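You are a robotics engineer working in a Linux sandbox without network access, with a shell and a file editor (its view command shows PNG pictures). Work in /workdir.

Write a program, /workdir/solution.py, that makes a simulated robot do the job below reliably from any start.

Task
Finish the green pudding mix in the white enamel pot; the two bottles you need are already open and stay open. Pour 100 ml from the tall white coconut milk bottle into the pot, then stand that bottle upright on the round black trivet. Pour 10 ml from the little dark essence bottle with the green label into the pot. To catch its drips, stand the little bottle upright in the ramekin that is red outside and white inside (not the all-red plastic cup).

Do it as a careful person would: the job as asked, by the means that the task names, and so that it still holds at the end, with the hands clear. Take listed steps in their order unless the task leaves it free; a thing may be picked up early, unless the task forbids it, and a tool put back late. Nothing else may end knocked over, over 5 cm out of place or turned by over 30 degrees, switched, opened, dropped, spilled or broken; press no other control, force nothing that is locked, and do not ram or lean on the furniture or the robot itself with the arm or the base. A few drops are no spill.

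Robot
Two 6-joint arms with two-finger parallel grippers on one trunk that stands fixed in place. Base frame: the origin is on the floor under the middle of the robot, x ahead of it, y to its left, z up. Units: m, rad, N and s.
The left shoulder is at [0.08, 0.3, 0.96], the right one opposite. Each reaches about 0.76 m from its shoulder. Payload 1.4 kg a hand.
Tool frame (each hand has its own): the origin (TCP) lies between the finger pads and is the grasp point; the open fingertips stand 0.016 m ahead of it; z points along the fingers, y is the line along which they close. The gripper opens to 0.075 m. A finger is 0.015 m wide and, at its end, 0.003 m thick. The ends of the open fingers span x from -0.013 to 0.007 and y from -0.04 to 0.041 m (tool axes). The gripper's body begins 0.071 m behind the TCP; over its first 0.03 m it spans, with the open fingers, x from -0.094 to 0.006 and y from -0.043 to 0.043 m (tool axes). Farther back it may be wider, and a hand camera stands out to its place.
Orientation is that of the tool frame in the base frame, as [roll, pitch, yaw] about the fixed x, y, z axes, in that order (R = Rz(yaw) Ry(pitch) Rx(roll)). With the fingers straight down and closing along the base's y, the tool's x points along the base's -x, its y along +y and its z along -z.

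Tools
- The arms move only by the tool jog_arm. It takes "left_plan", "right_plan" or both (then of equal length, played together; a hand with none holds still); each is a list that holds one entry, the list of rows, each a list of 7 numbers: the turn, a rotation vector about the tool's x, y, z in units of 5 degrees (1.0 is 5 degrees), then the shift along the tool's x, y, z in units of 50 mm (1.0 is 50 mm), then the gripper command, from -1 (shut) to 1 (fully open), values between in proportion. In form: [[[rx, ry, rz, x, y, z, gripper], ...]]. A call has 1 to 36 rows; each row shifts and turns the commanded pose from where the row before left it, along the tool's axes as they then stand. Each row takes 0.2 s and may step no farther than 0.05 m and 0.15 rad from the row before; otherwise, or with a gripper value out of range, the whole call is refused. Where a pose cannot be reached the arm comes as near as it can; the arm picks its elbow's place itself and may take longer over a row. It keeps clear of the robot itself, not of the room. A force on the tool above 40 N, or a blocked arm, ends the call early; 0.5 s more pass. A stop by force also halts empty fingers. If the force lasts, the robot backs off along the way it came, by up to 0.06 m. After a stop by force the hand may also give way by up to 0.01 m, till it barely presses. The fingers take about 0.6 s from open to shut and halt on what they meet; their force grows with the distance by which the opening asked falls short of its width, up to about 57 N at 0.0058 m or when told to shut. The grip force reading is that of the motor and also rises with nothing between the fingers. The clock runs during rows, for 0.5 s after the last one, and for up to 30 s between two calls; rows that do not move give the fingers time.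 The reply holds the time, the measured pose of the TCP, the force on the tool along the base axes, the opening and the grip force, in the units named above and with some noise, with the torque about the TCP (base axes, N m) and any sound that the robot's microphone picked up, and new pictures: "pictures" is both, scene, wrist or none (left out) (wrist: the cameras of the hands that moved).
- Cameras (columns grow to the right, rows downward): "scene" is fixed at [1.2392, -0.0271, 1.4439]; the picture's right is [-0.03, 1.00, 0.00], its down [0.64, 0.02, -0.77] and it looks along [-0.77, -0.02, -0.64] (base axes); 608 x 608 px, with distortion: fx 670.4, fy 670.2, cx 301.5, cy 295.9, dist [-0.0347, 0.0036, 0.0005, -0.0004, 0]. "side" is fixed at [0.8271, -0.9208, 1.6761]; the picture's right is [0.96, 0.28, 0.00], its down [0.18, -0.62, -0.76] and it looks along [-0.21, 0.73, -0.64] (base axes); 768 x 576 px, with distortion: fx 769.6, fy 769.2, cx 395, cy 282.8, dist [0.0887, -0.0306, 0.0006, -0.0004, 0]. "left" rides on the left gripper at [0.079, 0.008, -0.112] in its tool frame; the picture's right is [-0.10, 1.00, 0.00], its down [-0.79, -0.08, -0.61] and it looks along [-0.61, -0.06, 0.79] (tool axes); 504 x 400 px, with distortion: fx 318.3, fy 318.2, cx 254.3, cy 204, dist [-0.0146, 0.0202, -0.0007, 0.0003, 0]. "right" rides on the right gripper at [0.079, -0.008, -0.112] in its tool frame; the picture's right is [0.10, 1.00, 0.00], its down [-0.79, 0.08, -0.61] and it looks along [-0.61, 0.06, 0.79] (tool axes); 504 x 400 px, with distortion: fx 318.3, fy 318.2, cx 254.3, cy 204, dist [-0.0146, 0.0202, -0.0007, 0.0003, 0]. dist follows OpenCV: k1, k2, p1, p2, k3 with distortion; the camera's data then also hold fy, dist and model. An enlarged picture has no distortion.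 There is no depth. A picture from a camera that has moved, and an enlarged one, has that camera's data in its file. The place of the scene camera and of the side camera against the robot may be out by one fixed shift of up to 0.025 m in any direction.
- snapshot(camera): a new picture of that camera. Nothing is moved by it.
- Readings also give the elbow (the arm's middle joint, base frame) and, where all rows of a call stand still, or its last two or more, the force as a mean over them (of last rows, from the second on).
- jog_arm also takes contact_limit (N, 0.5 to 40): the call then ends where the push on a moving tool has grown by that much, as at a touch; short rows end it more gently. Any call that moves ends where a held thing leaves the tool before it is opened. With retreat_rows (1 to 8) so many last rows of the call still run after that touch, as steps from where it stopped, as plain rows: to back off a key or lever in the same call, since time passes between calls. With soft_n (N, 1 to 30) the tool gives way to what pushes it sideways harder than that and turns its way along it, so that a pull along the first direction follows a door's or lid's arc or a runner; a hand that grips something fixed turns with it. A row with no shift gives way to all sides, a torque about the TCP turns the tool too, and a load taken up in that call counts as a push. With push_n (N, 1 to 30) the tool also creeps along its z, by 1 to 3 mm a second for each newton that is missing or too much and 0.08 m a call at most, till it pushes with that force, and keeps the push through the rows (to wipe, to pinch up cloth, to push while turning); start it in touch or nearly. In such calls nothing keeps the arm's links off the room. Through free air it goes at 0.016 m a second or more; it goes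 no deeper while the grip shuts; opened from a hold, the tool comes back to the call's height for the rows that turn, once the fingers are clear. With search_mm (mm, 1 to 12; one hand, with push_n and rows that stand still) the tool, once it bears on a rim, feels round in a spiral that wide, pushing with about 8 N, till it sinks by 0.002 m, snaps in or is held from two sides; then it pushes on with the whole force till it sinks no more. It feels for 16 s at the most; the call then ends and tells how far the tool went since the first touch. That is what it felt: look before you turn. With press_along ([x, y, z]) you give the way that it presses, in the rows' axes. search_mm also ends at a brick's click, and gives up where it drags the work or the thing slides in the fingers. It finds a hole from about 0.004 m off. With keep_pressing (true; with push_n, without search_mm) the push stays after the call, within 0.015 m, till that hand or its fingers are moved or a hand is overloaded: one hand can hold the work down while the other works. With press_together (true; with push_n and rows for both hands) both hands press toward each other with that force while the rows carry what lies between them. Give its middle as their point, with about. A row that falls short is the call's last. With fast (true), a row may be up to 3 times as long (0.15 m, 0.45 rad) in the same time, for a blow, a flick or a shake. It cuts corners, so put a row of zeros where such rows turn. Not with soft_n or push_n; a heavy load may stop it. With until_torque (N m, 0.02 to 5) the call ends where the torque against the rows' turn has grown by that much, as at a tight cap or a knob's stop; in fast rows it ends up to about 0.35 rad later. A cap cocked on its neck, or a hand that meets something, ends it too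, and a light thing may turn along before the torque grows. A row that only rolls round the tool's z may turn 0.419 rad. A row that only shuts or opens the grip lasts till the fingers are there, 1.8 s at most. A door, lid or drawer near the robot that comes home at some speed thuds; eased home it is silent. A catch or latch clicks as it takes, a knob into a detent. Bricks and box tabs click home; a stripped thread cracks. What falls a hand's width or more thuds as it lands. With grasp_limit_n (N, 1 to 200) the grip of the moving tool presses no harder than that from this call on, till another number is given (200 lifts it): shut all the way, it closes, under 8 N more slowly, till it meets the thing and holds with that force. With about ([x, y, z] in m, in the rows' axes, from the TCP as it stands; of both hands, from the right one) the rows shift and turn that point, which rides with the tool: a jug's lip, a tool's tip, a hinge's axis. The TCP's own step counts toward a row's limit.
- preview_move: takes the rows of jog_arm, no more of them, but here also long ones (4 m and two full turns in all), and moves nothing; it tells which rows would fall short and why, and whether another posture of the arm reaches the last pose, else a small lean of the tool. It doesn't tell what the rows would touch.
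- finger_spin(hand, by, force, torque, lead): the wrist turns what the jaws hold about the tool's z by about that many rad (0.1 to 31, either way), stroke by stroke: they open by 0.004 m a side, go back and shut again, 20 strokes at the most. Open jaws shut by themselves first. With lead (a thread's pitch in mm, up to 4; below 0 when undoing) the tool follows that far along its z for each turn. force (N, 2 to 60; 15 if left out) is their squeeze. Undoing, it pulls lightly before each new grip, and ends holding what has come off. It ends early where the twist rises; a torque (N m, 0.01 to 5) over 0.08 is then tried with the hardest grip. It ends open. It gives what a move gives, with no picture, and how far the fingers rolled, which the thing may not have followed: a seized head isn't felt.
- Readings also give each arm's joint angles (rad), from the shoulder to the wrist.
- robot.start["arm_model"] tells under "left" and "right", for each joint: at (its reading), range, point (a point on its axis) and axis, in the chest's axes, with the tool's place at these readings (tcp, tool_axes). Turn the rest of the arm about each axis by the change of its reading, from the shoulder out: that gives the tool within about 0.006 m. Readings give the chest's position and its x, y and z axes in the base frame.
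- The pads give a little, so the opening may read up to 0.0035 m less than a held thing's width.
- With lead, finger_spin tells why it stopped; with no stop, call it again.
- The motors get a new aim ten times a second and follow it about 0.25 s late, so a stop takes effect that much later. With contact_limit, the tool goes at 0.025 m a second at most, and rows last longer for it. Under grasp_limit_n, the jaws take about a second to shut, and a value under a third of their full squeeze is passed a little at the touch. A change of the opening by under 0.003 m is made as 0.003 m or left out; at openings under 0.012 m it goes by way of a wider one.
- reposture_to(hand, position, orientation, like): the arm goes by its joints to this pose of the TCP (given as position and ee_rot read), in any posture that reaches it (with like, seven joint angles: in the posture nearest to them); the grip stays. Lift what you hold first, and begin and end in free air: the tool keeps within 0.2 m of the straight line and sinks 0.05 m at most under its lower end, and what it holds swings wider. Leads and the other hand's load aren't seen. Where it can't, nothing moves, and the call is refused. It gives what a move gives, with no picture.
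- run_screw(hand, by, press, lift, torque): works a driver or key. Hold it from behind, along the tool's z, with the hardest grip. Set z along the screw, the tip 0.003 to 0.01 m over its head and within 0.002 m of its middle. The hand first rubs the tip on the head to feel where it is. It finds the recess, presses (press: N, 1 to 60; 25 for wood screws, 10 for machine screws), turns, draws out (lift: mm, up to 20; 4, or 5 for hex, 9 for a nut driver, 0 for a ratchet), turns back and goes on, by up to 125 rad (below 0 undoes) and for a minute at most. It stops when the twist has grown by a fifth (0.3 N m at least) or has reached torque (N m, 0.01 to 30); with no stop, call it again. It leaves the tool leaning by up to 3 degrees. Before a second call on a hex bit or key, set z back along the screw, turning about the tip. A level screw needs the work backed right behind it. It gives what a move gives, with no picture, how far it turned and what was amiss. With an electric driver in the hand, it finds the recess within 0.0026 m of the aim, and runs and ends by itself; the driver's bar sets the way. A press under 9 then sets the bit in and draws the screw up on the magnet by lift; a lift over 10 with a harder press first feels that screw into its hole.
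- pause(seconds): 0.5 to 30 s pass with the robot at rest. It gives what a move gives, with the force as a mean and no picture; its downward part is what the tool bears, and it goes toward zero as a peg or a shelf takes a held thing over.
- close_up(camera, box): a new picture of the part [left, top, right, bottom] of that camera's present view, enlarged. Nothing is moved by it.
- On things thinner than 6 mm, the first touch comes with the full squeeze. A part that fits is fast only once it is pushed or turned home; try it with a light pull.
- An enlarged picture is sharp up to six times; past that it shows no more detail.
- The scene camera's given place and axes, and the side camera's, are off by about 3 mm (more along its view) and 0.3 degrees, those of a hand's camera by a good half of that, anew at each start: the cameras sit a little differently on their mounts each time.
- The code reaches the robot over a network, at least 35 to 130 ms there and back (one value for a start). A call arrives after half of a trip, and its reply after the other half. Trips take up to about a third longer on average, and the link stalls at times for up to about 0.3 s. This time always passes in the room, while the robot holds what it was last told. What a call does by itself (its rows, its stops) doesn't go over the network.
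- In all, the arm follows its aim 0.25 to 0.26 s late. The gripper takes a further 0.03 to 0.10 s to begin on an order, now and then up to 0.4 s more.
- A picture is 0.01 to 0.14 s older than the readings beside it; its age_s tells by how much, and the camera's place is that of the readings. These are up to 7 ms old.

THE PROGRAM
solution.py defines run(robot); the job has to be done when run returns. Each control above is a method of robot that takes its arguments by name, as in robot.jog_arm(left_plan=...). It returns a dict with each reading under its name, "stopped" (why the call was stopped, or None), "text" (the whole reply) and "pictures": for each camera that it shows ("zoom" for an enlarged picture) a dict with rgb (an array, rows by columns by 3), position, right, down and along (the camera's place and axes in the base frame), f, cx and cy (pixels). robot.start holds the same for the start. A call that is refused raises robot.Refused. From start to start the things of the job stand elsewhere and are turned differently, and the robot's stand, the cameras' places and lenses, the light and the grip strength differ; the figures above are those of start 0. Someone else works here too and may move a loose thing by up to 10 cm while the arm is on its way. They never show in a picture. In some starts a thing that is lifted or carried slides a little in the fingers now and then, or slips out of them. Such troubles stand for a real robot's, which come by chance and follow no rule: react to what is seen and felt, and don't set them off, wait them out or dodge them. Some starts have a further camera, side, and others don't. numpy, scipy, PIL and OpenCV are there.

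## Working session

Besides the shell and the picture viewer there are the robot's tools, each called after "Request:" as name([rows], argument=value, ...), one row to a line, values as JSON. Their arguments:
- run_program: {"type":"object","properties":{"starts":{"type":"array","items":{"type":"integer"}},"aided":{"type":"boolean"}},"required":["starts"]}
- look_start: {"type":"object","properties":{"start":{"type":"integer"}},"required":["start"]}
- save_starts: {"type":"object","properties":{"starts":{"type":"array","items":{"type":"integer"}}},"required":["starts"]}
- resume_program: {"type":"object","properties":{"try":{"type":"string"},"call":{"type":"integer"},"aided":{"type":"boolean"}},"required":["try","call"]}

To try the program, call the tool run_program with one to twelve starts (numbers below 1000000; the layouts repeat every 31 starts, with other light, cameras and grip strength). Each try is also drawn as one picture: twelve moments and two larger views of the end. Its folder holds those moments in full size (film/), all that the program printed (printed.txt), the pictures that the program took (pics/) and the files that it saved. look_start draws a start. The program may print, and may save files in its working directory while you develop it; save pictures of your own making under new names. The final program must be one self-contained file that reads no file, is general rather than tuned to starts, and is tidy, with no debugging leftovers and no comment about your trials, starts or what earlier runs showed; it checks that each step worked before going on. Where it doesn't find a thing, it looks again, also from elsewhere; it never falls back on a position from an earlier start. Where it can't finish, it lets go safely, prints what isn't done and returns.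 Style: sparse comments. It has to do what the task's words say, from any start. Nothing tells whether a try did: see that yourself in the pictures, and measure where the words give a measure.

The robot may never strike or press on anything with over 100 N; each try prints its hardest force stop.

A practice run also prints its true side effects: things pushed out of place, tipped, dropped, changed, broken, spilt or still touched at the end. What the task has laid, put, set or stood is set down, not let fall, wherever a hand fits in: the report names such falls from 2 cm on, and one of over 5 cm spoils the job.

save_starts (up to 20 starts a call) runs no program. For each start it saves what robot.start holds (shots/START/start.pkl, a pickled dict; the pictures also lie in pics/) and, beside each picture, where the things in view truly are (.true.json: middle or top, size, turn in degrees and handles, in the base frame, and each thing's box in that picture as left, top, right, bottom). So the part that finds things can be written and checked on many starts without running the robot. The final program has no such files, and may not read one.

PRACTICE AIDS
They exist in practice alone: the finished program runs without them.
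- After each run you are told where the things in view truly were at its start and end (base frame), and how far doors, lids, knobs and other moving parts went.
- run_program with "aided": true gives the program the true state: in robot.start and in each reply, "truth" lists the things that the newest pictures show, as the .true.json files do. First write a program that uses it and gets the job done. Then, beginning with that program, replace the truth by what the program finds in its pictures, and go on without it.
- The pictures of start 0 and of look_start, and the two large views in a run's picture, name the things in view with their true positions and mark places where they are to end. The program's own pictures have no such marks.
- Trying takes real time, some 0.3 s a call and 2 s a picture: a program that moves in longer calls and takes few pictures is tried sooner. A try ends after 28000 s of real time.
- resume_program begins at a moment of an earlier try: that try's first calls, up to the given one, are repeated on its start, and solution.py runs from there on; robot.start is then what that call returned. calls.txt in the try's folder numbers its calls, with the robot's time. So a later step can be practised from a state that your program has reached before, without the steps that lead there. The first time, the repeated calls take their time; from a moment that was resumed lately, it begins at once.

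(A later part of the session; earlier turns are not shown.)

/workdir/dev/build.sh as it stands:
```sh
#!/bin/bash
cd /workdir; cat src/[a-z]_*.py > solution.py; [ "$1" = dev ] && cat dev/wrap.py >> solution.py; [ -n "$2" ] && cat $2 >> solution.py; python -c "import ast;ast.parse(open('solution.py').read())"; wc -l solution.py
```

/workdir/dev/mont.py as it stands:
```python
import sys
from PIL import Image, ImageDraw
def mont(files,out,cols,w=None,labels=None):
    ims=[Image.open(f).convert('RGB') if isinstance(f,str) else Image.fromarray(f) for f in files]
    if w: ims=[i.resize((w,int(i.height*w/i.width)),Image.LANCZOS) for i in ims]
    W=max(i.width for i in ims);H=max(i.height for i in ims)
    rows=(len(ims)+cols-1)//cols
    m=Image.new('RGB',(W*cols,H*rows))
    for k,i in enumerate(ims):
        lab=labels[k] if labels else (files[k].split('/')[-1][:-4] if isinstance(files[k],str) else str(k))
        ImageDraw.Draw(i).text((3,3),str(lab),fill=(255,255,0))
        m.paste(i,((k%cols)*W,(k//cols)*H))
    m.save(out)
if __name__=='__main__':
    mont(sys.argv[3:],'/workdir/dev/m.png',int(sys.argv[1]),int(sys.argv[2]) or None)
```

```bash
cd /workdir && cp solution.py dev/final_032.py; cat dev/x_cal.py; echo ------; cat dev/wrap.py; echo -----; cat dev/x_half.py; ls runs | grep -E '^02[0-3]'
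```

```text
POUR=True
import copy
def _dump(c,arm):
    global minimise
    room=c.room;real=room.places[POT];dummy=copy.copy(POT);room.places[dummy]=real;h=room.handle;room.handle=None
    room.places[POT]=np.r_[(room.places[TRIVET] if arm.grip.shape is MILK else room.places[ESSENCE]+[.02,0.03,0])[:2],TABLE+0.06]
    old=minimise;minimise=lambda f,lo,hi,n:old(f,[lo[0],-.2,-.03,-.03,*lo[4:]],[hi[0],-.12,.03,.03,*hi[4:]],n)
    rest,cost=plan_pour(room,arm,arm.grip,arm.mass,0.0);minimise=old;c.travel(arm,rest)
    for t in (90,100,130): c.roll_to(arm,rad(t),pace=0.5,wait=1.0,mass=arm.mass*0.6)
    arm.wait(18);print('dumped',arm.grip.shape.name,'at tilt %.0f'%np.degrees(arm.tilt()),'mouth',(arm.held()[0]+arm.held()[1]*arm.grip.shape.height).round(2))
    raise SystemError('end of experiment')
def _place(c,arm,step):
    if step.bottle is _which(): _dump(c,arm)
    _place0(c,arm,step)
_place0=Cook.place;Cook.place=_place
_which=lambda:_S.setdefault('which',MILK if _foot(MILK)[0]>.74 else ESSENCE)
_survey=Cook.survey
def survey(c):
    _survey(c);_which()
    if not POUR:
        for d in c.doses.values(): d.poured=d.step.millilitres
        if _which() is ESSENCE: del STEPS[0]
Cook.survey=survey
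------


# ---- practice logging ----
import time as _time, traceback as _tb
np.set_printoptions(precision=3, suppress=True, linewidth=200)
_LOG=open('log.txt','w');_T={};_S={'t':0,'n':0,'pic':0}
_NAMES={'coconut milk bottle':MILK,'pandan essence bottle':ESSENCE,'enamel pot':POT,'ramekin':RAMEKIN,'trivet':TRIVET,'fluted pudding mould':MOULD}
def _log(*a): print('[%d %.0fs p%d]'%(_S['n'],_S['t'],_S['pic']),*a,file=_LOG,flush=True)
def _note(r):
    _S['t']=r.get('time_s',_S['t']);_S['pic']+=len(r.get('pictures') or {})
    for t in r.get('truth') or []:
        if t['name'] in _NAMES and 'centre' in t: _T[_NAMES[t['name']]]=t
def _foot(sh):
    t=_T.get(sh)
    if not t: return np.full(3,np.nan)
    p=np.array(t['centre'],float);p[2]=t['foot_top_z'][0]
    return p+(0.024*level(np.array(rad(t['yaw']))) if sh is POT else 0)
mm=lambda v:(np.asarray(v)*1000).round(1)
class _Robot:
    def __init__(s,r): s.r=r;s.start=r.start;s.Refused=r.Refused;_note(r.start)
    def __getattr__(s,n):
        def f(**k):
            r=getattr(s.r,n)(**k);_S['n']+=1;_note(r)
            odd=[l for l in r['text'].split('\n') if any(w in l for w in('reach','sound','hear','short','thud','near as'))]
            if r.get('stopped') or odd: _log('!!',r.get('stopped'),odd)
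            return r
        return f
def _wrap(cls,name,after):
    f=getattr(cls,name)
    def g(s,*a,**k):
        r=f(s,*a,**k)
        try: after(s,r,*a,**k)
        except Exception: _log(_tb.format_exc())
        return r
    setattr(cls,name,g)
_wrap(Room,'find',lambda s,r,sh,v:_log('find',sh.name,r,*((s.places[sh],'err',mm(s.places[sh]-_foot(sh))) if sh in s.places else ()),*(('handle',np.degrees(s.handle).round(),(_T[POT]['yaw']+180)%360) if sh is POT and POT in _T and s.handle is not None else ())))
_wrap(Room,'candidates',lambda s,r,sh,v:_log('  cand',sh.name,[('%.2f'%c[0],*c[1][:2].round(3).tolist()) for c in r[:3]]))
_wrap(Room,'inspect',lambda s,r,sh,*a:_log('  inspect',sh.name,{c:('%.2f'%h[0],mm(h[1]-_foot(sh)).tolist()) for c,h in r.items()}))
_wrap(Room,'align',lambda s,r,sh,f:_log('align',sh.name,mm(f-_foot(sh))))
_wrap(Room,'refine',lambda s,r,sh:_log('refine',sh.name,'err',mm(r-_foot(sh))))
_wrap(Cook,'recover',lambda s,r,arm,d:_log('recovered',arm.side))
_wrap(Cook,'choose',lambda s,r,st,a:_log('choose',r and (r[0].side,round(np.degrees(r[1].dip)),r[1].height)))
def _fol(s,r,path,*a,**k):
    g=np.atleast_2d(path)[-1];_log('  follow',s.side[0],k,'lag',mm(norm(s.aim[0]-s.kin.pose(s.q)[0])),'p',s.pose()[0],'err',mm(s.pose()[0]-s.pose(g)[0]),'dq',mm(s.q-g),'trim',mm(s.trim),'q3 %.2f'%s.q[2])
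_wrap(Arm,'follow',_fol)
_wrap(Arm,'weigh',lambda s,r:_log('weigh %.3f'%s.mass,mm(s.trim)))
_wrap(Arm,'set_opening',lambda s,r,o:_log('opening',o,s.width))
def _look(s,r,*a):
    p,R=s.arm.pose();_log('look',s.shape.name,r,'score %.2f'%_S.get('score',0),'tool',mm((s.foot+UP*.0-p)@R),'err',mm(s.foot-_foot(ESSENCE if s.shape is ESSENCE_TOP else s.shape)),'bias',np.degrees(turn_of(s.arm.bias)).round(1))
_wrap(Sightings,'look',_look)
_wrap(Shape,'search',lambda s,r,*a,**k:_S.update(score=r[0][0] if r else 0))
def _held(c,tag):
    for arm in c.arms:
        if arm.grip:
            v=c.room.view('scene');sh=arm.grip.shape;t=_T.get(sh);f,a=arm.held()
            if t: _log('held',tag,sh.name,'centre err(tool)',mm((np.array(t['centre'])-f-a*sh.height/2)@arm.pose()[1]),'tilt',t['tilt'],np.degrees(np.arccos(a[2])).round(1),'w',arm.width)
def _grasp(s,r,arm,grip,st):
    _log('grasp',r,arm.grip and (np.degrees(arm.grip.dip).round(1),mm(arm.grip[2:])));_held(s,'grasp')
_wrap(Cook,'grasp',_grasp)
_wrap(Cook,'pick',lambda s,r,st:_held(s,'lifted'))
_wrap(Cook,'roll_to',lambda s,r,arm,tilt,**k:_log('roll %.1f -> %.2f'%(np.degrees(tilt),np.degrees(arm.tilt()))) if tilt>REST_TILT+.11 else None)
_wrap(Cook,'pour',lambda s,r,*a:_held(s,'poured'))
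_wrap(Cook,'put_back',lambda s,r,*a:_log('PUT BACK'))
def _track(s,r,v):
    _log('track',s.first.shape.name[:4],bool(r),((s.x-np.r_[s.first[1:],0,0])*[57.3,1e3,1e3,1e3,57.3]).round(1),'match %.2f'%(unit(s.sample(v,s.contrast(v),s.x)+1e-9)@unit(s.pattern)))
_wrap(Label,'track',_track)
_wrap(Cook,'set_down',lambda s,r,arm,*a:_log('set_down',r,'droop',mm(arm.droop)))
_wrap(Room,'update',lambda s,r,*a:_S.update(seen=r))
_wrap(Cook,'stands',lambda s,r,st:_log('stands',r,'seen',st.bottle in _S['seen'],'true offset',mm(_foot(st.bottle)-_foot(st.holder)),'tilt',_T.get(st.bottle,{}).get('tilt')))
_wrap(Cook,'hover',lambda s,r,*a:_held(s,'hover'))
_wrap(Window,'edge',lambda s,r:(_log('  window',s.camera,np.isfinite(r[1]).sum(),mm(np.median(r[0])),mm(np.median(r[1])*30)),_W.append((_S['pic'],s.camera,s.points[::8,::40],s.room.cameras[s.camera].eye.copy(),s.room.places[POT].copy(),[a.balls(a.q,a.grip) for a in s.room.arms],_S.get('go',0)))))
_W=[]
def _read(s,r): _log('GAUGE %.2f +- %.2f'%r);_S['go']=_S.get('go',0)+1
_wrap(Gauge,'read',_read)
_wrap(Gauge,'__init__',lambda s,r,room:(_log('GAUGE set',len(s.windows)),_S.update(go=_S.get('go',0)+1)))
_plan_pour=plan_pour
def plan_pour(room,arm,grip,mass,*a):
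    r=_plan_pour(room,arm,grip,mass,*a)
    if arm.grip: _log('pour plan',r[0],'cost %.2f hidden %.2f'%(r[1],room.hidden_level(arm,r[0],grip)),'mouth',mm(arm.held(r[0])[0]+arm.held(r[0])[1]*grip.shape.height-room.places[POT]))
    return r
_run=run;_cook=[]
_wrap(Cook,'__init__',lambda s,r,rb:_cook.append(s))
def run(robot):
    import pickle
    try: _run(_Robot(robot))
    except Exception: print(_tb.format_exc()[-700:] if "end of exp" not in _tb.format_exc() else "");_log(_tb.format_exc())
    pickle.dump(_W,open('windows.pkl','wb'))
-----
_init=_Robot.__init__
def _noside(s,r):
    _init(s,r)
    if round(r.start['left_position'][0]*1e4)%2:
        s.start=dict(r.start);s.start['pictures']={k:v for k,v in r.start['pictures'].items() if k!='side'};print('side hidden')
_Robot.__init__=_noside
020_start16
020_start3
020_start9
021_start16
021_start3
021_start9
022_start11
022_start19
022_start2
022_start3
022_start6
023_start11
023_start19
023_start2
023_start3
023_start6
```

```bash
cd /workdir && python dev/mont.py 4 400 $(for s in 200 201 202 203 204 205 206 207 208 209 210 211; do ls runs/032_start$s/film/11_*; done); for s in 200 201 202 203 204 205 206 207 208 209 210 211; do echo $s $(grep -c -i 'left the tool' runs/032_start$s/calls.txt) $(ls runs/032_start$s/pics | grep -c side); done; head -30 runs/032_start206/calls.txt | cut -c1-200
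```

```text
200 0 42
201 0 42
202 0 42
203 0 42
204 0 42
205 0 42
206 0 42
207 0 48
208 0 42
209 0 42
210 0 42
211 0 42
1 3.5 s jog_arm
2 6.9 s jog_arm
3 6.9 s snapshot
4 7.0 s snapshot
5 7.9 s close_up
6 8.0 s close_up
7 8.2 s snapshot
8 8.3 s snapshot
9 12.4 s snapshot
10 12.5 s snapshot
11 12.9 s snapshot
12 13.0 s snapshot
13 13.8 s close_up
14 14.0 s close_up
15 21.3 s jog_arm
16 21.3 s snapshot
17 21.4 s snapshot
18 24.6 s jog_arm
19 28.8 s jog_arm
20 29.9 s jog_arm
21 30.7 s jog_arm
22 32.1 s jog_arm
23 32.9 s jog_arm
24 35.0 s jog_arm
25 36.5 s jog_arm
26 37.3 s jog_arm
27 40.6 s jog_arm
28 41.4 s jog_arm
29 41.5 s snapshot
30 41.6 s snapshot
```

View /workdir/dev/m.png

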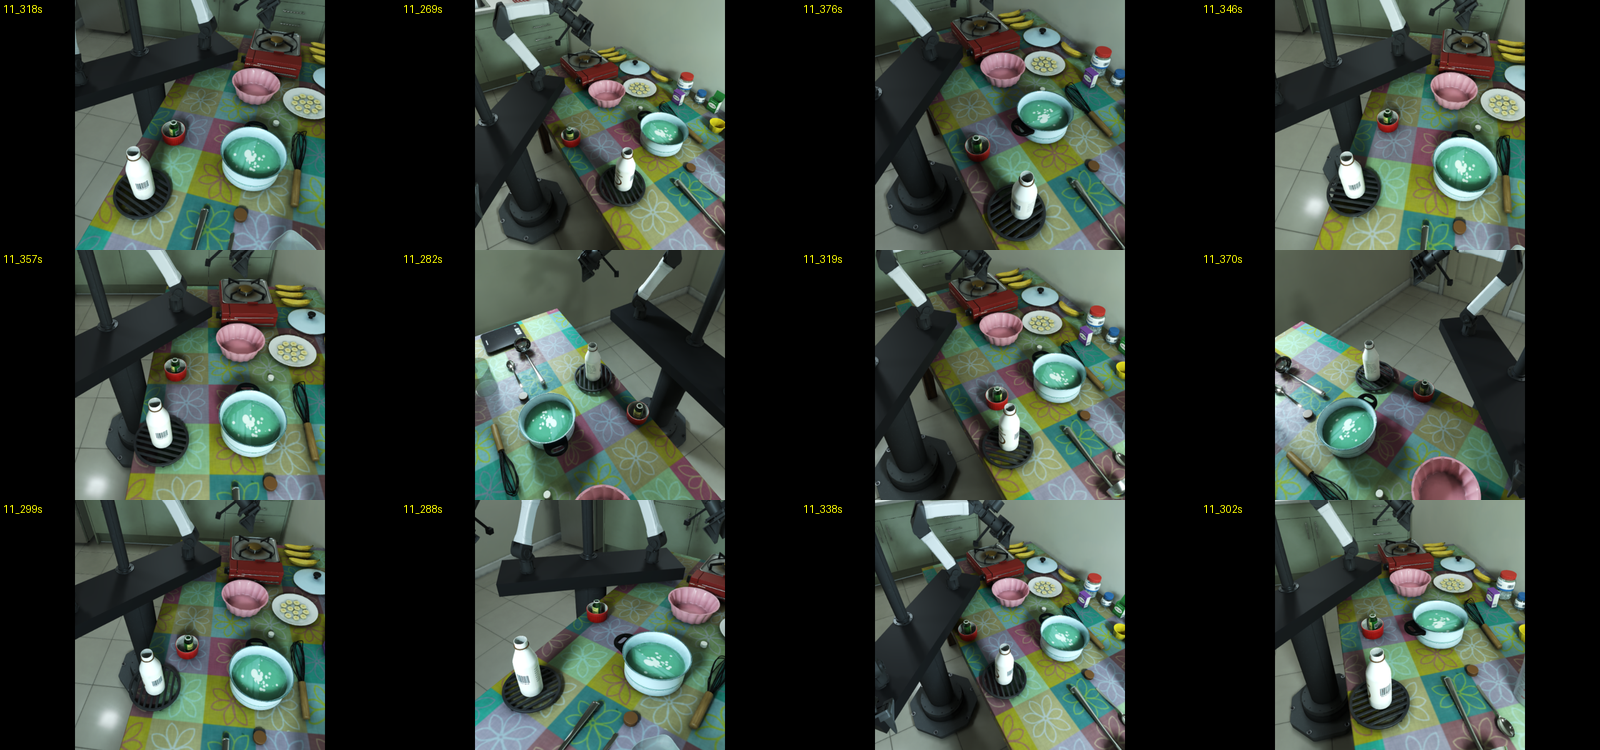

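```bash
cd /workdir && sed -e 's/^POUR=True/POUR=False/' -e "s/^_which=.*/_which=lambda:ESSENCE/" dev/x_cal.py > dev/x_calA.py && sed -e "s/^_which=.*/_which=lambda:ESSENCE/" dev/x_cal.py > dev/x_calB.py && dev/build.sh dev dev/x_calA.py; tail -22 solution.py | head -12
```

```text
1454 solution.py
import copy
def _dump(c,arm):
    global minimise
    room=c.room;real=room.places[POT];dummy=copy.copy(POT);room.places[dummy]=real;h=room.handle;room.handle=None
    room.places[POT]=np.r_[(room.places[TRIVET] if arm.grip.shape is MILK else room.places[ESSENCE]+[.02,0.03,0])[:2],TABLE+0.06]
    old=minimise;minimise=lambda f,lo,hi,n:old(f,[lo[0],-.2,-.03,-.03,*lo[4:]],[hi[0],-.12,.03,.03,*hi[4:]],n)
    rest,cost=plan_pour(room,arm,arm.grip,arm.mass,0.0);minimise=old;c.travel(arm,rest)
    for t in (90,100,130): c.roll_to(arm,rad(t),pace=0.5,wait=1.0,mass=arm.mass*0.6)
    arm.wait(18);print('dumped',arm.grip.shape.name,'at tilt %.0f'%np.degrees(arm.tilt()),'mouth',(arm.held()[0]+arm.held()[1]*arm.grip.shape.height).round(2))
    raise SystemError('end of experiment')
def _place(c,arm,step):
    if step.bottle is _which(): _dump(c,arm)
```

Request:
run_program(starts=[200,201,202,203,204,205,206,207,208,209], aided=true)

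```text
start 200: the program ran to its end; ended at 74 s after 40 calls; force stops 0; side effects: pandan tipped; spilled 24 ml or g; pandan is still touched; something was spilt; picture: runs/033_start200/film.png
truly, at the start (base frame, m): coconut milk bottle middle [0.721, -0.099, 0.859], turned -45.0 degrees; enamel pot middle [0.687, 0.134, 0.806], turned -45.0 degrees; trivet top [0.624, -0.243, 0.778], turned -152.0 degrees; pandan essence bottle middle [0.368, 0.15, 0.805], turned -6.0 degrees; ramekin middle [0.455, -0.056, 0.783], turned 25.0 degrees; fluted pudding mould middle [0.387, 0.373, 0.795], turned -45.0 degrees; lid middle [0.587, 0.332, 0.767], turned -45.0 degrees; banana slice middle [0.531, 0.484, 0.768], turned -167.0 degrees; trivet middle [0.624, -0.243, 0.769], turned -152.0 degrees; banana slice middle [0.511, 0.512, 0.768], turned -150.0 degrees; banana slice middle [0.565, 0.475, 0.768], turned -178.0 degrees; gas knob middle [0.189, 0.456, 0.807], turned to 0.0 degrees (shut 0.0, open 170.0); cartridge lock middle [0.331, 0.56, 0.798], slid to 0.0 (shut 0.0, open 0.01); cartridge cover middle [0.312, 0.569, 0.842], turned to -0.0 degrees (shut 0.0, open 120.0); banana slice middle [0.544, 0.518, 0.768], turned -141.0 degrees; banana slice middle [0.515, 0.547, 0.768], turned 125.0 degrees
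truly, at the end (base frame, m): coconut milk bottle middle [0.721, -0.099, 0.859], turned -45.0 degrees; enamel pot middle [0.687, 0.134, 0.806], turned -45.0 degrees; trivet top [0.624, -0.243, 0.778], turned -152.0 degrees; pandan essence bottle middle [0.369, 0.128, 1.037], turned -17.0 degrees; ramekin middle [0.455, -0.056, 0.783], turned 25.0 degrees; fluted pudding mould middle [0.387, 0.373, 0.795], turned -45.0 degrees; lid middle [0.587, 0.332, 0.767], turned -45.0 degrees; gas knob middle [0.189, 0.456, 0.807], turned to 0.0 degrees (shut 0.0, open 170.0)
truly, parts that move: gas knob turns from 0 (shut) to 170 (open) degrees: 0 at the start, 0 to 0 on the way, 0 at the end; cartridge lock slides from 0 (shut) to 10 (open) mm: 0 at the start, 0 to 0 on the way, 0 at the end; cartridge cover turns from 0 (shut) to 120 (open) degrees: -0 at the start, -0 to -0 on the way, -0 at the end
dumped essence bottle at tilt 114 mouth [0.36 0.15 1.05]

start 201: the program ran to its end; ended at 73 s after 40 calls; force stops 0; side effects: pandan tipped; spilled 24 ml or g; pandan is still touched; something was spilt; picture: runs/033_start201/film.png
truly, at the start (base frame, m): coconut milk bottle middle [0.757, -0.064, 0.859], turned -45.0 degrees; enamel pot middle [0.722, 0.17, 0.806], turned -45.0 degrees; trivet top [0.603, -0.129, 0.778], turned -55.0 degrees; pandan essence bottle middle [0.482, 0.153, 0.805], turned 52.0 degrees; ramekin middle [0.33, 0.053, 0.783], turned 150.0 degrees; fluted pudding mould middle [0.423, 0.409, 0.795], turned -45.0 degrees; lid middle [0.622, 0.368, 0.767], turned -45.0 degrees; gas knob middle [0.224, 0.492, 0.807], turned to 0.0 degrees (shut 0.0, open 170.0); trivet middle [0.603, -0.129, 0.769], turned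 -55.0 degrees; banana slice middle [0.567, 0.519, 0.768], turned -167.0 degrees; cartridge lock middle [0.366, 0.596, 0.798], slid to 0.0 (shut 0.0, open 0.01); cartridge cover middle [0.347, 0.604, 0.842], turned to -0.0 degrees (shut 0.0, open 120.0); banana slice middle [0.547, 0.548, 0.768], turned -150.0 degrees; banana slice middle [0.601, 0.51, 0.768], turned -178.0 degrees; banana slice middle [0.58, 0.553, 0.768], turned -141.0 degrees; banana slice middle [0.55, 0.582, 0.768], turned 125.0 degrees
truly, at the end (base frame, m): coconut milk bottle middle [0.757, -0.064, 0.859], turned -45.0 degrees; enamel pot middle [0.722, 0.17, 0.806], turned -45.0 degrees; trivet top [0.603, -0.129, 0.778], turned -55.0 degrees; pandan essence bottle middle [0.512, 0.233, 1.068], turned -94.0 degrees; ramekin middle [0.33, 0.053, 0.783], turned 150.0 degrees; fluted pudding mould middle [0.423, 0.409, 0.795], turned -45.0 degrees; lid middle [0.622, 0.368, 0.767], turned -45.0 degrees; banana slice middle [0.567, 0.519, 0.768], turned -167.0 degrees; banana slice middle [0.601, 0.51, 0.768], turned -178.0 degrees; banana slice middle [0.547, 0.548, 0.768], turned -150.0 degrees; banana slice middle [0.632, 0.525, 0.768], turned 141.0 degrees; banana slice middle [0.58, 0.553, 0.768], turned -141.0 degrees; banana slice middle [0.611, 0.55, 0.768], turned -117.0 degrees; whisk middle [0.823, 0.29, 0.784], turned -47.0 degrees; plate for the banana slices middle [0.596, 0.561, 0.77], turned -45.0 degrees
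truly, parts that move: gas knob turns from 0 (shut) to 170 (open) degrees: 0 at the start, 0 to 0 on the way, 0 at the end; cartridge lock slides from 0 (shut) to 10 (open) mm: 0 at the start, 0 to 0 on the way, 0 at the end; cartridge cover turns from 0 (shut) to 120 (open) degrees: -0 at the start, -0 to -0 on the way, -0 at the end; agar box flap turns from 0 (shut) to 150 (open) degrees: -0 at the start, -0 to -0 on the way, -0 at the end
dumped essence bottle at tilt 113 mouth [0.5  0.22 1.05]

start 202: the program ran to its end; ended at 78 s after 40 calls; force stops 0; side effects: pandan tipped; spilled 24 ml or g; pandan is still touched; something was spilt; picture: runs/033_start202/film.png
truly, at the start (base frame, m): coconut milk bottle middle [0.716, -0.031, 0.859], turned -143.0 degrees; enamel pot middle [0.611, 0.109, 0.806], turned 53.0 degrees; trivet top [0.617, -0.251, 0.778], turned 51.0 degrees; pandan essence bottle middle [0.332, 0.083, 0.805], turned 110.0 degrees; ramekin middle [0.426, -0.072, 0.783], turned -121.0 degrees; fluted pudding mould middle [0.387, 0.373, 0.795], turned -45.0 degrees; lid middle [0.587, 0.332, 0.767], turned -45.0 degrees; trivet middle [0.617, -0.251, 0.769], turned 51.0 degrees; banana slice middle [0.531, 0.484, 0.768], turned -167.0 degrees; banana slice middle [0.511, 0.512, 0.768], turned -150.0 degrees; banana slice middle [0.565, 0.475, 0.768], turned -178.0 degrees; gas knob middle [0.189, 0.456, 0.807], turned to 0.0 degrees (shut 0.0, open 170.0); cartridge lock middle [0.331, 0.56, 0.798], slid to 0.0 (shut 0.0, open 0.01); cartridge cover middle [0.312, 0.569, 0.842], turned to -0.0 degrees (shut 0.0, open 120.0); banana slice middle [0.544, 0.518, 0.768], turned -141.0 degrees; banana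 slice middle [0.515, 0.547, 0.768], turned 125.0 degrees
truly, at the end (base frame, m): coconut milk bottle middle [0.716, -0.031, 0.859], turned -143.0 degrees; enamel pot middle [0.611, 0.109, 0.806], turned 53.0 degrees; trivet top [0.617, -0.251, 0.778], turned 51.0 degrees; pandan essence bottle middle [0.358, 0.058, 1.081], turned -152.0 degrees; ramekin middle [0.426, -0.072, 0.783], turned -121.0 degrees; fluted pudding mould middle [0.387, 0.373, 0.795], turned -45.0 degrees
truly, parts that move: gas knob turns from 0 (shut) to 170 (open) degrees: 0 at the start, 0 to 0 on the way, 0 at the end; cartridge lock slides from 0 (shut) to 10 (open) mm: 0 at the start, 0 to 0 on the way, 0 at the end; cartridge cover turns from 0 (shut) to 120 (open) degrees: -0 at the start, -0 to -0 on the way, -0 at the end
dumped essence bottle at tilt 121 mouth [0.34 0.08 1.07]

start 203: the program ran to its end; ended at 76 s after 41 calls; force stops 0; side effects: pandan tipped; spilled 24 ml or g; pandan is still touched; something was spilt; picture: runs/033_start203/film.png
truly, at the start (base frame, m): coconut milk bottle middle [0.629, -0.046, 0.859], turned -40.0 degrees; enamel pot middle [0.687, 0.134, 0.806], turned -45.0 degrees; trivet top [0.542, -0.219, 0.778], turned -134.0 degrees; pandan essence bottle middle [0.497, 0.073, 0.805], turned 17.0 degrees; ramekin middle [0.356, 0.041, 0.783], turned -40.0 degrees; fluted pudding mould middle [0.387, 0.373, 0.795], turned -45.0 degrees; trivet middle [0.542, -0.219, 0.769], turned -134.0 degrees; lid middle [0.587, 0.332, 0.767], turned -45.0 degrees; banana slice middle [0.531, 0.484, 0.768], turned -167.0 degrees; banana slice middle [0.511, 0.512, 0.768], turned -150.0 degrees; banana slice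 middle [0.565, 0.475, 0.768], turned -178.0 degrees; gas knob middle [0.189, 0.456, 0.807], turned to 0.0 degrees (shut 0.0, open 170.0); cartridge lock middle [0.331, 0.56, 0.798], slid to 0.0 (shut 0.0, open 0.01); cartridge cover middle [0.312, 0.569, 0.842], turned to -0.0 degrees (shut 0.0, open 120.0); banana slice middle [0.544, 0.518, 0.768], turned -141.0 degrees; banana slice middle [0.515, 0.547, 0.768], turned 125.0 degrees
truly, at the end (base frame, m): coconut milk bottle middle [0.629, -0.046, 0.859], turned -40.0 degrees; enamel pot middle [0.687, 0.134, 0.806], turned -45.0 degrees; trivet top [0.542, -0.219, 0.778], turned -134.0 degrees; pandan essence bottle middle [0.499, 0.047, 1.061], turned -14.0 degrees; ramekin middle [0.356, 0.041, 0.783], turned -40.0 degrees; trivet middle [0.542, -0.219, 0.769], turned -134.0 degrees; lid middle [0.587, 0.332, 0.767], turned -45.0 degrees; fluted pudding mould middle [0.387, 0.373, 0.795], turned -45.0 degrees; lid middle [0.834, -0.014, 0.768], turned -45.0 degrees
truly, parts that move: gas knob turns from 0 (shut) to 170 (open) degrees: 0 at the start, 0 to 0 on the way, 0 at the end; cartridge lock slides from 0 (shut) to 10 (open) mm: 0 at the start, 0 to 0 on the way, 0 at the end; cartridge cover turns from 0 (shut) to 120 (open) degrees: -0 at the start, -0 to -0 on the way, -0 at the end
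dumped essence bottle at tilt 117 mouth [0.49 0.07 1.05]

start 204: the program ran to its end; ended at 102 s after 75 calls; force stops 0; side effects: pandan was dropped, not set down; picture: runs/033_start204/film.png
truly, at the start (base frame, m): coconut milk bottle middle [0.721, -0.099, 0.859], turned -45.0 degrees; enamel pot middle [0.661, 0.101, 0.806], turned -47.0 degrees; trivet top [0.503, -0.154, 0.778], turned 31.0 degrees; pandan essence bottle middle [0.474, 0.052, 0.805], turned -2.0 degrees; ramekin middle [0.303, 0.08, 0.783], turned 86.0 degrees; fluted pudding mould middle [0.387, 0.373, 0.795], turned -45.0 degrees; trivet middle [0.503, -0.154, 0.769], turned 31.0 degrees; lid middle [0.587, 0.332, 0.767], turned -45.0 degrees; banana slice middle [0.531, 0.484, 0.768], turned -167.0 degrees; banana slice middle [0.511, 0.512, 0.768], turned -150.0 degrees; banana slice middle [0.565, 0.475, 0.768], turned -178.0 degrees; gas knob middle [0.189, 0.456, 0.807], turned to 0.0 degrees (shut 0.0, open 170.0); cartridge lock middle [0.331, 0.56, 0.798], slid to 0.0 (shut 0.0, open 0.01); cartridge cover middle [0.312, 0.569, 0.842], turned to -0.0 degrees (shut 0.0, open 120.0); banana slice middle [0.544, 0.518, 0.768], turned -141.0 degrees; banana slice middle [0.515, 0.547, 0.768], turned 125.0 degrees
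truly, at the end (base frame, m): coconut milk bottle middle [0.721, -0.099, 0.859], turned -45.0 degrees; enamel pot middle [0.661, 0.101, 0.806], turned -47.0 degrees; trivet top [0.503, -0.154, 0.778], turned 31.0 degrees; pandan essence bottle middle [0.457, 0.052, 0.805], turned 7.0 degrees; ramekin middle [0.303, 0.08, 0.783], turned 86.0 degrees; cartridge cover middle [0.312, 0.569, 0.842], turned to -0.0 degrees (shut 0.0, open 120.0); gas knob middle [0.189, 0.456, 0.807], turned to 0.0 degrees (shut 0.0, open 170.0); cartridge lock middle [0.331, 0.56, 0.798], slid to 0.0 (shut 0.0, open 0.01); fluted pudding mould middle [0.387, 0.373, 0.795], turned -45.0 degrees; table gas stove middle [0.198, 0.643, 0.816], turned -45.0 degrees; banana slice middle [0.511, 0.512, 0.768], turned -150.0 degrees; banana slice middle [0.515, 0.547, 0.768], turned 125.0 degrees; banana slice middle [0.531, 0.484, 0.768], turned -167.0 degrees; banana slice middle [0.544, 0.518, 0.768], turned -141.0 degrees; banana slice middle [0.539, 0.572, 0.768], turned 68.0 degrees; plate for the banana slices middle [0.561, 0.525, 0.77], turned -45.0 degrees
truly, parts that move: gas knob turns from 0 (shut) to 170 (open) degrees: 0 at the start, 0 to 0 on the way, 0 at the end; cartridge lock slides from 0 (shut) to 10 (open) mm: 0 at the start, 0 to 0 on the way, 0 at the end; cartridge cover turns from 0 (shut) to 120 (open) degrees: -0 at the start, -0 to -0 on the way, -0 at the end
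Stopped: the essence bottle is nowhere to be seen
Measured: 10.0 of 10 ml poured from the essence bottle
Not done: the essence bottle is not seen standing at the ramekin

start 205: the program ran to its end; ended at 70 s after 38 calls; force stops 0; side effects: pandan tipped; spilled 24 ml or g; pandan is still touched; something was spilt; picture: runs/033_start205/film.png
truly, at the start (base frame, m): coconut milk bottle middle [0.64, -0.18, 0.859], turned -90.0 degrees; enamel pot middle [0.741, 0.02, 0.806], turned -102.0 degrees; trivet top [0.459, -0.133, 0.778], turned 60.0 degrees; pandan essence bottle middle [0.483, 0.258, 0.805], turned 132.0 degrees; ramekin middle [0.409, 0.139, 0.783], turned 171.0 degrees; trivet middle [0.459, -0.133, 0.769], turned 60.0 degrees; ladle middle [0.675, -0.367, 0.802], turned -101.0 degrees; fluted pudding mould middle [0.738, 0.39, 0.795], turned -90.0 degrees; gas knob middle [0.656, 0.589, 0.807], turned to 0.0 degrees (shut 0.0, open 170.0); spoon middle [0.77, -0.35, 0.769], turned -90.0 degrees; lid middle [0.78, -0.2, 0.768], turned -90.0 degrees
truly, at the end (base frame, m): coconut milk bottle middle [0.64, -0.18, 0.859], turned -90.0 degrees; enamel pot middle [0.741, 0.02, 0.806], turned -102.0 degrees; trivet top [0.459, -0.133, 0.778], turned 60.0 degrees; pandan essence bottle middle [0.51, 0.226, 1.046], turned -137.0 degrees; ramekin middle [0.409, 0.139, 0.783], turned 171.0 degrees; fluted pudding mould middle [0.738, 0.39, 0.795], turned -90.0 degrees; lid middle [0.85, 0.22, 0.767], turned -90.0 degrees
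truly, parts that move: gas knob turns from 0 (shut) to 170 (open) degrees: 0 at the start, 0 to 0 on the way, 0 at the end
dumped essence bottle at tilt 116 mouth [0.49 0.25 1.05]

start 206: the program ran to its end; ended at 72 s after 38 calls; force stops 0; side effects: pandan tipped; spilled 24 ml or g; pandan is still touched; something was spilt; picture: runs/033_start206/film.png
truly, at the start (base frame, m): coconut milk bottle middle [0.721, -0.028, 0.859], turned -45.0 degrees; enamel pot middle [0.687, 0.205, 0.806], turned -45.0 degrees; trivet top [0.589, -0.156, 0.778], turned 1.0 degrees; pandan essence bottle middle [0.34, 0.142, 0.805], turned 98.0 degrees; ramekin middle [0.491, 0.032, 0.783], turned 105.0 degrees; fluted pudding mould middle [0.387, 0.444, 0.795], turned -45.0 degrees; lid middle [0.587, 0.403, 0.767], turned -45.0 degrees; trivet middle [0.589, -0.156, 0.769], turned 1.0 degrees; banana slice middle [0.531, 0.554, 0.768], turned -167.0 degrees; gas knob middle [0.189, 0.527, 0.807], turned to 0.0 degrees (shut 0.0, open 170.0); banana slice middle [0.565, 0.545, 0.768], turned -178.0 degrees; banana slice middle [0.511, 0.583, 0.768], turned -150.0 degrees; banana slice middle [0.544, 0.588, 0.768], turned -141.0 degrees; banana slice middle [0.597, 0.56, 0.768], turned 141.0 degrees; cartridge lock middle [0.331, 0.631, 0.798], slid to 0.0 (shut 0.0, open 0.01); cartridge cover middle [0.312, 0.64, 0.842], turned to -0.0 degrees (shut 0.0, open 120.0)
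truly, at the end (base frame, m): coconut milk bottle middle [0.721, -0.028, 0.859], turned -45.0 degrees; enamel pot middle [0.687, 0.205, 0.806], turned -45.0 degrees; trivet top [0.589, -0.156, 0.778], turned 1.0 degrees; pandan essence bottle middle [0.413, 0.197, 1.066], turned 131.0 degrees; ramekin middle [0.491, 0.032, 0.783], turned 105.0 degrees; fluted pudding mould middle [0.387, 0.444, 0.795], turned -45.0 degrees; lid middle [0.587, 0.403, 0.767], turned -45.0 degrees
truly, parts that move: gas knob turns from 0 (shut) to 170 (open) degrees: 0 at the start, 0 to 0 on the way, 0 at the end; cartridge lock slides from 0 (shut) to 10 (open) mm: 0 at the start, 0 to 0 on the way, 0 at the end; cartridge cover turns from 0 (shut) to 120 (open) degrees: -0 at the start, -0 to -0 on the way, -0 at the end
dumped essence bottle at tilt 118 mouth [0.39 0.18 1.06]

start 207: the program ran to its end; ended at 78 s after 44 calls; force stops 0; side effects: pandan tipped; spilled 24 ml or g; pandan is still touched; something was spilt; picture: runs/033_start207/film.png
truly, at the start (base frame, m): coconut milk bottle middle [0.721, -0.099, 0.859], turned -45.0 degrees; enamel pot middle [0.653, 0.081, 0.806], turned 46.0 degrees; trivet top [0.545, -0.175, 0.778], turned 130.0 degrees; pandan essence bottle middle [0.443, 0.004, 0.805], turned 109.0 degrees; ramekin middle [0.35, -0.035, 0.783], turned -145.0 degrees; fluted pudding mould middle [0.387, 0.373, 0.795], turned -45.0 degrees; trivet middle [0.545, -0.175, 0.769], turned 130.0 degrees; lid middle [0.587, 0.332, 0.767], turned -45.0 degrees; banana slice middle [0.531, 0.484, 0.768], turned -167.0 degrees; banana slice middle [0.511, 0.512, 0.768], turned -150.0 degrees; banana slice middle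 [0.565, 0.475, 0.768], turned -178.0 degrees; gas knob middle [0.189, 0.456, 0.807], turned to 0.0 degrees (shut 0.0, open 170.0); cartridge lock middle [0.331, 0.56, 0.798], slid to 0.0 (shut 0.0, open 0.01); cartridge cover middle [0.312, 0.569, 0.842], turned to -0.0 degrees (shut 0.0, open 120.0); banana slice middle [0.544, 0.518, 0.768], turned -141.0 degrees; banana slice middle [0.515, 0.547, 0.768], turned 125.0 degrees
truly, at the end (base frame, m): coconut milk bottle middle [0.721, -0.099, 0.859], turned -45.0 degrees; enamel pot middle [0.653, 0.081, 0.806], turned 46.0 degrees; trivet top [0.545, -0.175, 0.778], turned 130.0 degrees; pandan essence bottle middle [0.48, -0.015, 1.072], turned 19.0 degrees; ramekin middle [0.35, -0.035, 0.783], turned -144.0 degrees; cartridge cover middle [0.312, 0.569, 0.842], turned to -0.0 degrees (shut 0.0, open 120.0); gas knob middle [0.189, 0.456, 0.807], turned to 0.0 degrees (shut 0.0, open 170.0); cartridge lock middle [0.331, 0.56, 0.798], slid to 0.0 (shut 0.0, open 0.01); fluted pudding mould middle [0.387, 0.373, 0.795], turned -45.0 degrees; table gas stove middle [0.198, 0.643, 0.816], turned -45.0 degrees; trivet middle [0.545, -0.175, 0.769], turned 130.0 degrees; banana slice middle [0.511, 0.512, 0.768], turned -150.0 degrees; banana slice middle [0.515, 0.547, 0.768], turned 125.0 degrees; banana slice middle [0.531, 0.484, 0.768], turned -167.0 degrees; banana slice middle [0.544, 0.518, 0.768], turned -141.0 degrees; banana slice middle [0.539, 0.572, 0.768], turned 68.0 degrees
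truly, parts that move: gas knob turns from 0 (shut) to 170 (open) degrees: 0 at the start, 0 to 0 on the way, 0 at the end; cartridge lock slides from 0 (shut) to 10 (open) mm: 0 at the start, 0 to 0 on the way, 0 at the end; cartridge cover turns from 0 (shut) to 120 (open) degrees: -0 at the start, -0 to -0 on the way, -0 at the end
dumped essence bottle at tilt 115 mouth [ 0.47 -0.01  1.05]

start 208: the program ran to its end; ended at 74 s after 39 calls; force stops 0; side effects: pandan tipped; spilled 24 ml or g; pandan is still touched; something was spilt; picture: runs/033_start208/film.png
truly, at the start (base frame, m): coconut milk bottle middle [0.757, -0.134, 0.859], turned -45.0 degrees; enamel pot middle [0.722, 0.099, 0.806], turned -45.0 degrees; trivet top [0.523, -0.204, 0.778], turned 136.0 degrees; pandan essence bottle middle [0.342, 0.187, 0.805], turned 125.0 degrees; ramekin middle [0.465, -0.018, 0.783], turned -20.0 degrees; fluted pudding mould middle [0.423, 0.338, 0.795], turned -45.0 degrees; trivet middle [0.523, -0.204, 0.769], turned 136.0 degrees; gas knob middle [0.224, 0.421, 0.807], turned to 0.0 degrees (shut 0.0, open 170.0); cartridge cover middle [0.347, 0.533, 0.842], turned to -0.0 degrees (shut 0.0, open 120.0); cartridge lock middle [0.366, 0.525, 0.798], slid to 0.0 (shut 0.0, open 0.01); lid middle [0.622, 0.297, 0.767], turned -45.0 degrees; banana slice middle [0.567, 0.448, 0.768], turned -167.0 degrees; banana slice middle [0.547, 0.477, 0.768], turned -150.0 degrees; banana slice middle [0.601, 0.439, 0.768], turned -178.0 degrees; banana slice middle [0.58, 0.482, 0.768], turned -141.0 degrees; banana slice middle [0.55, 0.512, 0.768], turned 125.0 degrees
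truly, at the end (base frame, m): coconut milk bottle middle [0.757, -0.134, 0.859], turned -45.0 degrees; enamel pot middle [0.722, 0.099, 0.806], turned -45.0 degrees; trivet top [0.523, -0.204, 0.778], turned 136.0 degrees; pandan essence bottle middle [0.401, 0.181, 1.075], turned 32.0 degrees; ramekin middle [0.465, -0.018, 0.783], turned -20.0 degrees; cartridge cover middle [0.347, 0.533, 0.842], turned to -0.0 degrees (shut 0.0, open 120.0); gas knob middle [0.224, 0.421, 0.807], turned to 0.0 degrees (shut 0.0, open 170.0); cartridge lock middle [0.366, 0.525, 0.798], slid to 0.0 (shut 0.0, open 0.01); table gas stove middle [0.233, 0.608, 0.816], turned -45.0 degrees; fluted pudding mould middle [0.423, 0.338, 0.795], turned -45.0 degrees; banana slice middle [0.547, 0.477, 0.768], turned -150.0 degrees; banana slice middle [0.55, 0.512, 0.768], turned 125.0 degrees; lid middle [0.622, 0.297, 0.767], turned -45.0 degrees; banana slice middle [0.567, 0.448, 0.768], turned -167.0 degrees; banana slice middle [0.575, 0.536, 0.768], turned 68.0 degrees; banana slice middle [0.58, 0.482, 0.768], turned -141.0 degrees
truly, parts that move: gas knob turns from 0 (shut) to 170 (open) degrees: 0 at the start, 0 to 0 on the way, 0 at the end; cartridge cover turns from 0 (shut) to 120 (open) degrees: -0 at the start, -0 to -0 on the way, -0 at the end; cartridge lock slides from 0 (shut) to 10 (open) mm: 0 at the start, 0 to 0 on the way, 0 at the end
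dumped essence bottle at tilt 116 mouth [0.39 0.18 1.06]

start 209: the program ran to its end; ended at 75 s after 41 calls; force stops 0; side effects: pandan tipped; spilled 24 ml or g; pandan is still touched; something was spilt; picture: runs/033_start209/film.png
truly, at the start (base frame, m): coconut milk bottle middle [0.721, -0.099, 0.859], turned -45.0 degrees; enamel pot middle [0.66, 0.091, 0.806], turned 38.0 degrees; trivet top [0.679, -0.286, 0.778], turned 115.0 degrees; pandan essence bottle middle [0.397, 0.138, 0.805], turned 67.0 degrees; ramekin middle [0.342, -0.023, 0.783], turned -111.0 degrees; fluted pudding mould middle [0.387, 0.373, 0.795], turned -45.0 degrees; lid middle [0.587, 0.332, 0.767], turned -45.0 degrees; banana slice middle [0.531, 0.484, 0.768], turned -167.0 degrees; banana slice middle [0.511, 0.512, 0.768], turned -150.0 degrees; banana slice middle [0.565, 0.475, 0.768], turned -178.0 degrees; gas knob middle [0.189, 0.456, 0.807], turned to 0.0 degrees (shut 0.0, open 170.0); cartridge lock middle [0.331, 0.56, 0.798], slid to 0.0 (shut 0.0, open 0.01); cartridge cover middle [0.312, 0.569, 0.842], turned to -0.0 degrees (shut 0.0, open 120.0); banana slice middle [0.544, 0.518, 0.768], turned -141.0 degrees; banana slice middle [0.515, 0.547, 0.768], turned 125.0 degrees; banana slice middle [0.597, 0.489, 0.768], turned 141.0 degrees
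truly, at the end (base frame, m): coconut milk bottle middle [0.721, -0.099, 0.859], turned -45.0 degrees; enamel pot middle [0.66, 0.091, 0.806], turned 38.0 degrees; trivet top [0.679, -0.286, 0.778], turned 115.0 degrees; pandan essence bottle middle [0.42, 0.203, 1.053], turned -118.0 degrees; ramekin middle [0.342, -0.023, 0.783], turned -111.0 degrees; fluted pudding mould middle [0.387, 0.373, 0.795], turned -45.0 degrees; lid middle [0.587, 0.332, 0.767], turned -45.0 degrees; banana slice middle [0.531, 0.484, 0.768], turned -167.0 degrees; gas knob middle [0.189, 0.456, 0.807], turned to 0.0 degrees (shut 0.0, open 170.0); banana slice middle [0.565, 0.475, 0.768], turned -178.0 degrees; banana slice middle [0.511, 0.512, 0.768], turned -150.0 degrees; cartridge cover middle [0.312, 0.569, 0.842], turned to -0.0 degrees (shut 0.0, open 120.0); banana slice middle [0.597, 0.489, 0.768], turned 141.0 degrees; banana slice middle [0.544, 0.518, 0.768], turned -141.0 degrees; cartridge lock middle [0.331, 0.56, 0.798], slid to 0.0 (shut 0.0, open 0.01)
truly, parts that move: gas knob turns from 0 (shut) to 170 (open) degrees: 0 at the start, 0 to 0 on the way, 0 at the end; cartridge lock slides from 0 (shut) to 10 (open) mm: 0 at the start, 0 to 0 on the way, 0 at the end; cartridge cover turns from 0 (shut) to 120 (open) degrees: -0 at the start, -0 to -0 on the way, -0 at the end
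dumped essence bottle at tilt 117 mouth [0.4  0.19 1.04]
```

```bash
cd /workdir && grep -v -E 'window|follow' runs/033_start204/log.txt | cut -c1-230 | tail -70
```

```text
[6 7s p8]   inspect pot {'scene': ('0.79', [-2.3, -8.1, 9.9]), 'side': ('0.84', [-1.8, -15.0, 6.6])}
[8 7s p10]   cand pot [('1.61', 0.675, 0.072), ('0.08', 0.755, 0.108), ('0.07', 0.715, -0.013)]
[8 7s p10] find pot True [0.675 0.072 0.76 ] err [ -2.  -11.5   0. ] handle 135.0 133.0
[8 7s p10]   cand milk bottle [('1.50', 0.721, -0.113), ('0.30', 0.923, -0.071), ('0.23', 0.97, -0.104)]
[8 7s p10] find milk bottle True [ 0.721 -0.113  0.76 ] err [  0.5 -13.8   0. ]
[8 7s p10]   cand ramekin [('1.75', 0.299, 0.07), ('0.33', 1.123, 0.238), ('0.28', 0.279, 0.087)]
[8 7s p10] find ramekin True [0.299 0.07  0.76 ] err [-3.8 -9.8  0. ]
[8 7s p10]   cand trivet [('1.09', 0.502, -0.166), ('0.23', 0.426, -0.089), ('0.14', 0.226, 0.091)]
[8 7s p10] find trivet True [ 0.502 -0.166  0.76 ] err [ -1.1 -11.9   0. ]
[8 7s p10]   cand mould [('1.67', 0.388, 0.361), ('0.20', 0.537, 0.678), ('0.19', 0.374, 0.403)]
[8 7s p10] find mould True [0.388 0.361 0.76 ] err [  0.9 -12.5   0. ]
[8 7s p10]   cand essence bottle [('0.82', 0.471, 0.042), ('0.23', 0.816, -0.099), ('0.22', 0.604, -0.022)]
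[8 7s p10] find essence bottle True [0.471 0.042 0.76 ] err [ -3.  -10.5   0. ]
[10 7s p12]   cand ramekin [('1.75', 0.3, 0.07), ('0.15', 0.41, -0.01), ('0.08', 0.471, 0.163)]
[10 7s p12] find ramekin True [0.299 0.07  0.76 ] err [-3.8 -9.8  0. ]
[10 7s p12]   cand essence bottle [('0.82', 0.472, 0.041), ('0.37', 0.603, -0.024), ('0.28', 0.458, 0.054)]
[10 7s p12] find essence bottle True [0.471 0.042 0.76 ] err [ -3.  -10.5   0. ]
[10 7s p12] stands False seen True true offset [171. -28.   0.] tilt 0
[12 7s p14]   cand ramekin [('1.76', 0.3, 0.07), ('0.29', 0.28, 0.086), ('0.14', 0.41, -0.008)]
[12 7s p14] find ramekin True [0.299 0.07  0.76 ] err [-3.8 -9.8  0. ]
[14 7s p16]   cand essence bottle [('0.82', 0.472, 0.041), ('0.32', 0.605, -0.028), ('0.28', 0.458, 0.054)]
[14 7s p16] find essence bottle True [0.471 0.042 0.76 ] err [ -3.  -10.5   0. ]
[16 7s p18]   inspect essence bottle {'scene': ('0.45', [-0.6, -11.9, 1.4]), 'side': ('0.37', [-1.3, -11.9, 0.4])}
[16 7s p18] refine essence bottle err [ -0.9 -11.9   0. ]
[16 7s p18] choose ('left', 33, 0.04)
[19 20s p20]   cand pot [('1.59', 0.675, 0.072), ('0.11', 0.755, 0.113), ('0.08', 0.715, -0.012)]
[19 20s p20] find pot True [0.675 0.072 0.76 ] err [ -2.  -11.5   0. ] handle 135.0 133.0
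[19 20s p20]   cand milk bottle [('1.50', 0.719, -0.111), ('0.40', 0.568, -0.055), ('0.26', 0.659, -0.094)]
[19 20s p20] find milk bottle True [ 0.721 -0.113  0.76 ] err [  0.5 -13.8   0. ]
[19 20s p20]   cand ramekin [('1.62', 0.3, 0.07), ('0.29', 0.28, 0.087), ('0.10', 0.284, 0.185)]
[19 20s p20] find ramekin True [0.299 0.07  0.76 ] err [-3.8 -9.8  0. ]
[19 20s p20]   cand trivet [('1.13', 0.502, -0.165), ('0.20', 0.421, -0.087), ('0.18', 0.392, -0.054)]
[19 20s p20] find trivet True [ 0.502 -0.166  0.76 ] err [ -1.1 -11.9   0. ]
[19 20s p20]   cand mould [('1.63', 0.387, 0.362), ('0.20', 0.377, 0.405), ('0.11', 0.312, 0.256)]
[19 20s p20] find mould True [0.388 0.361 0.76 ] err [  0.9 -12.5   0. ]
[19 20s p20]   cand essence bottle [('0.82', 0.472, 0.041), ('0.82', 0.472, 0.041), ('0.36', 0.455, 0.054)]
[19 20s p20] find essence bottle True [0.473 0.04  0.76 ] err [ -0.9 -11.9   0. ]
[20 24s p21] look essence bottle True score 0.67 tool [ 52.5  -3.2 156.6] err [ 1.6 -1.9 -1.6] bias [-3.2 -0.3  2.6]
[20 24s p21] align essence bottle [ 1.6 -1.9 -1.6]
[20 24s p21] choose ('left', 36, 0.04)
[22 27s p22] look essence bottle True score 0.52 tool [33.2  0.7 73.9] err [2.  0.6 0.1] bias [-3.5 -0.5  2.8]
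[24 30s p23] look essence bottle True score 0.55 tool [31.3 -3.2 29.8] err [-0.8 -0.9  0.8] bias [-2.4 -0.5  4. ]
[26 32s p24] look essence bottle True score 0.52 tool [30.9  0.9 29.1] err [-0.5 -0.5  1. ] bias [-2.3 -0.6  4.2]
[26 32s p24] align essence bottle [-0.5 -0.5  1. ]
[28 35s p24] opening 0.0 0.0333
[29 36s p25] grasp True (np.float64(36.7), array([35.2,  9.5]))
[30 36s p26] held grasp essence bottle centre err(tool) [-8.   0.1 -4.2] tilt 0 0.2 w 0.0333
[32 40s p27] track esse True [ 2.5 28.7 -1.2 -1.3  0.9] match 0.94
[32 40s p27] weigh 0.046 [-0.7 -5.9  0.2  0.1  3.   1.2]
[33 40s p28] held lifted essence bottle centre err(tool) [-7.3 -2.2 -5.8] tilt 5 3.1 w 0.0312
[33 40s p28] pour plan [ 0.531  0.108  2.523 -1.14   1.67  -0.717] cost 2.31 hidden 0.07 mouth [-12.5  20.4 207.8]
[34 43s p28] !! stopped in row 5 (left hand): the held thing left the tool; the commanded pose is now the measured one []
[35 44s p28] opening 0.075 0.075
[37 48s p28] recovered left
[39 48s p30]   cand ramekin [('1.76', 0.3, 0.081), ('0.10', 0.336, 0.059), ('0.08', 0.471, 0.174)]
[39 48s p30] find ramekin True [0.3   0.082 0.76 ] err [-3.5  1.5  0. ]
[39 48s p30]   cand essence bottle [('0.37', 0.604, -0.012), ('0.09', 0.531, -0.08), ('0.07', 0.289, 0.004)]
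[41 48s p32]   inspect essence bottle {}
[41 48s p32] find essence bottle False [0.473 0.051 0.76 ] err [16.5 -0.5  0. ]
[43 48s p34]   cand essence bottle [('0.33', 0.602, -0.012), ('0.12', 0.408, 0.099), ('0.09', 0.293, 0.005)]
[45 48s p36]   inspect essence bottle {}
[45 48s p36] find essence bottle False [0.473 0.051 0.76 ] err [16.5 -0.5  0. ]
[48 55s p38]   cand essence bottle [('0.33', 0.601, -0.01), ('0.12', 0.53, -0.08), ('0.10', 0.408, 0.098)]
[50 55s p40]   inspect essence bottle {}
[50 55s p40] find essence bottle False [0.473 0.051 0.76 ] err [16.5 -0.5  0. ]
[52 55s p42]   cand essence bottle [('0.21', 0.721, -0.045), ('0.21', 0.63, -0.039), ('0.21', 0.964, 0.185)]
[54 55s p44]   inspect essence bottle {'side': ('0.16', [264.0, -95.9, 1.4])}
[56 55s p46]   inspect essence bottle {'scene': ('0.20', [173.7, -91.1, -2.3])}
[57 55s p47]   inspect essence bottle {}
[57 55s p47] find essence bottle False
```

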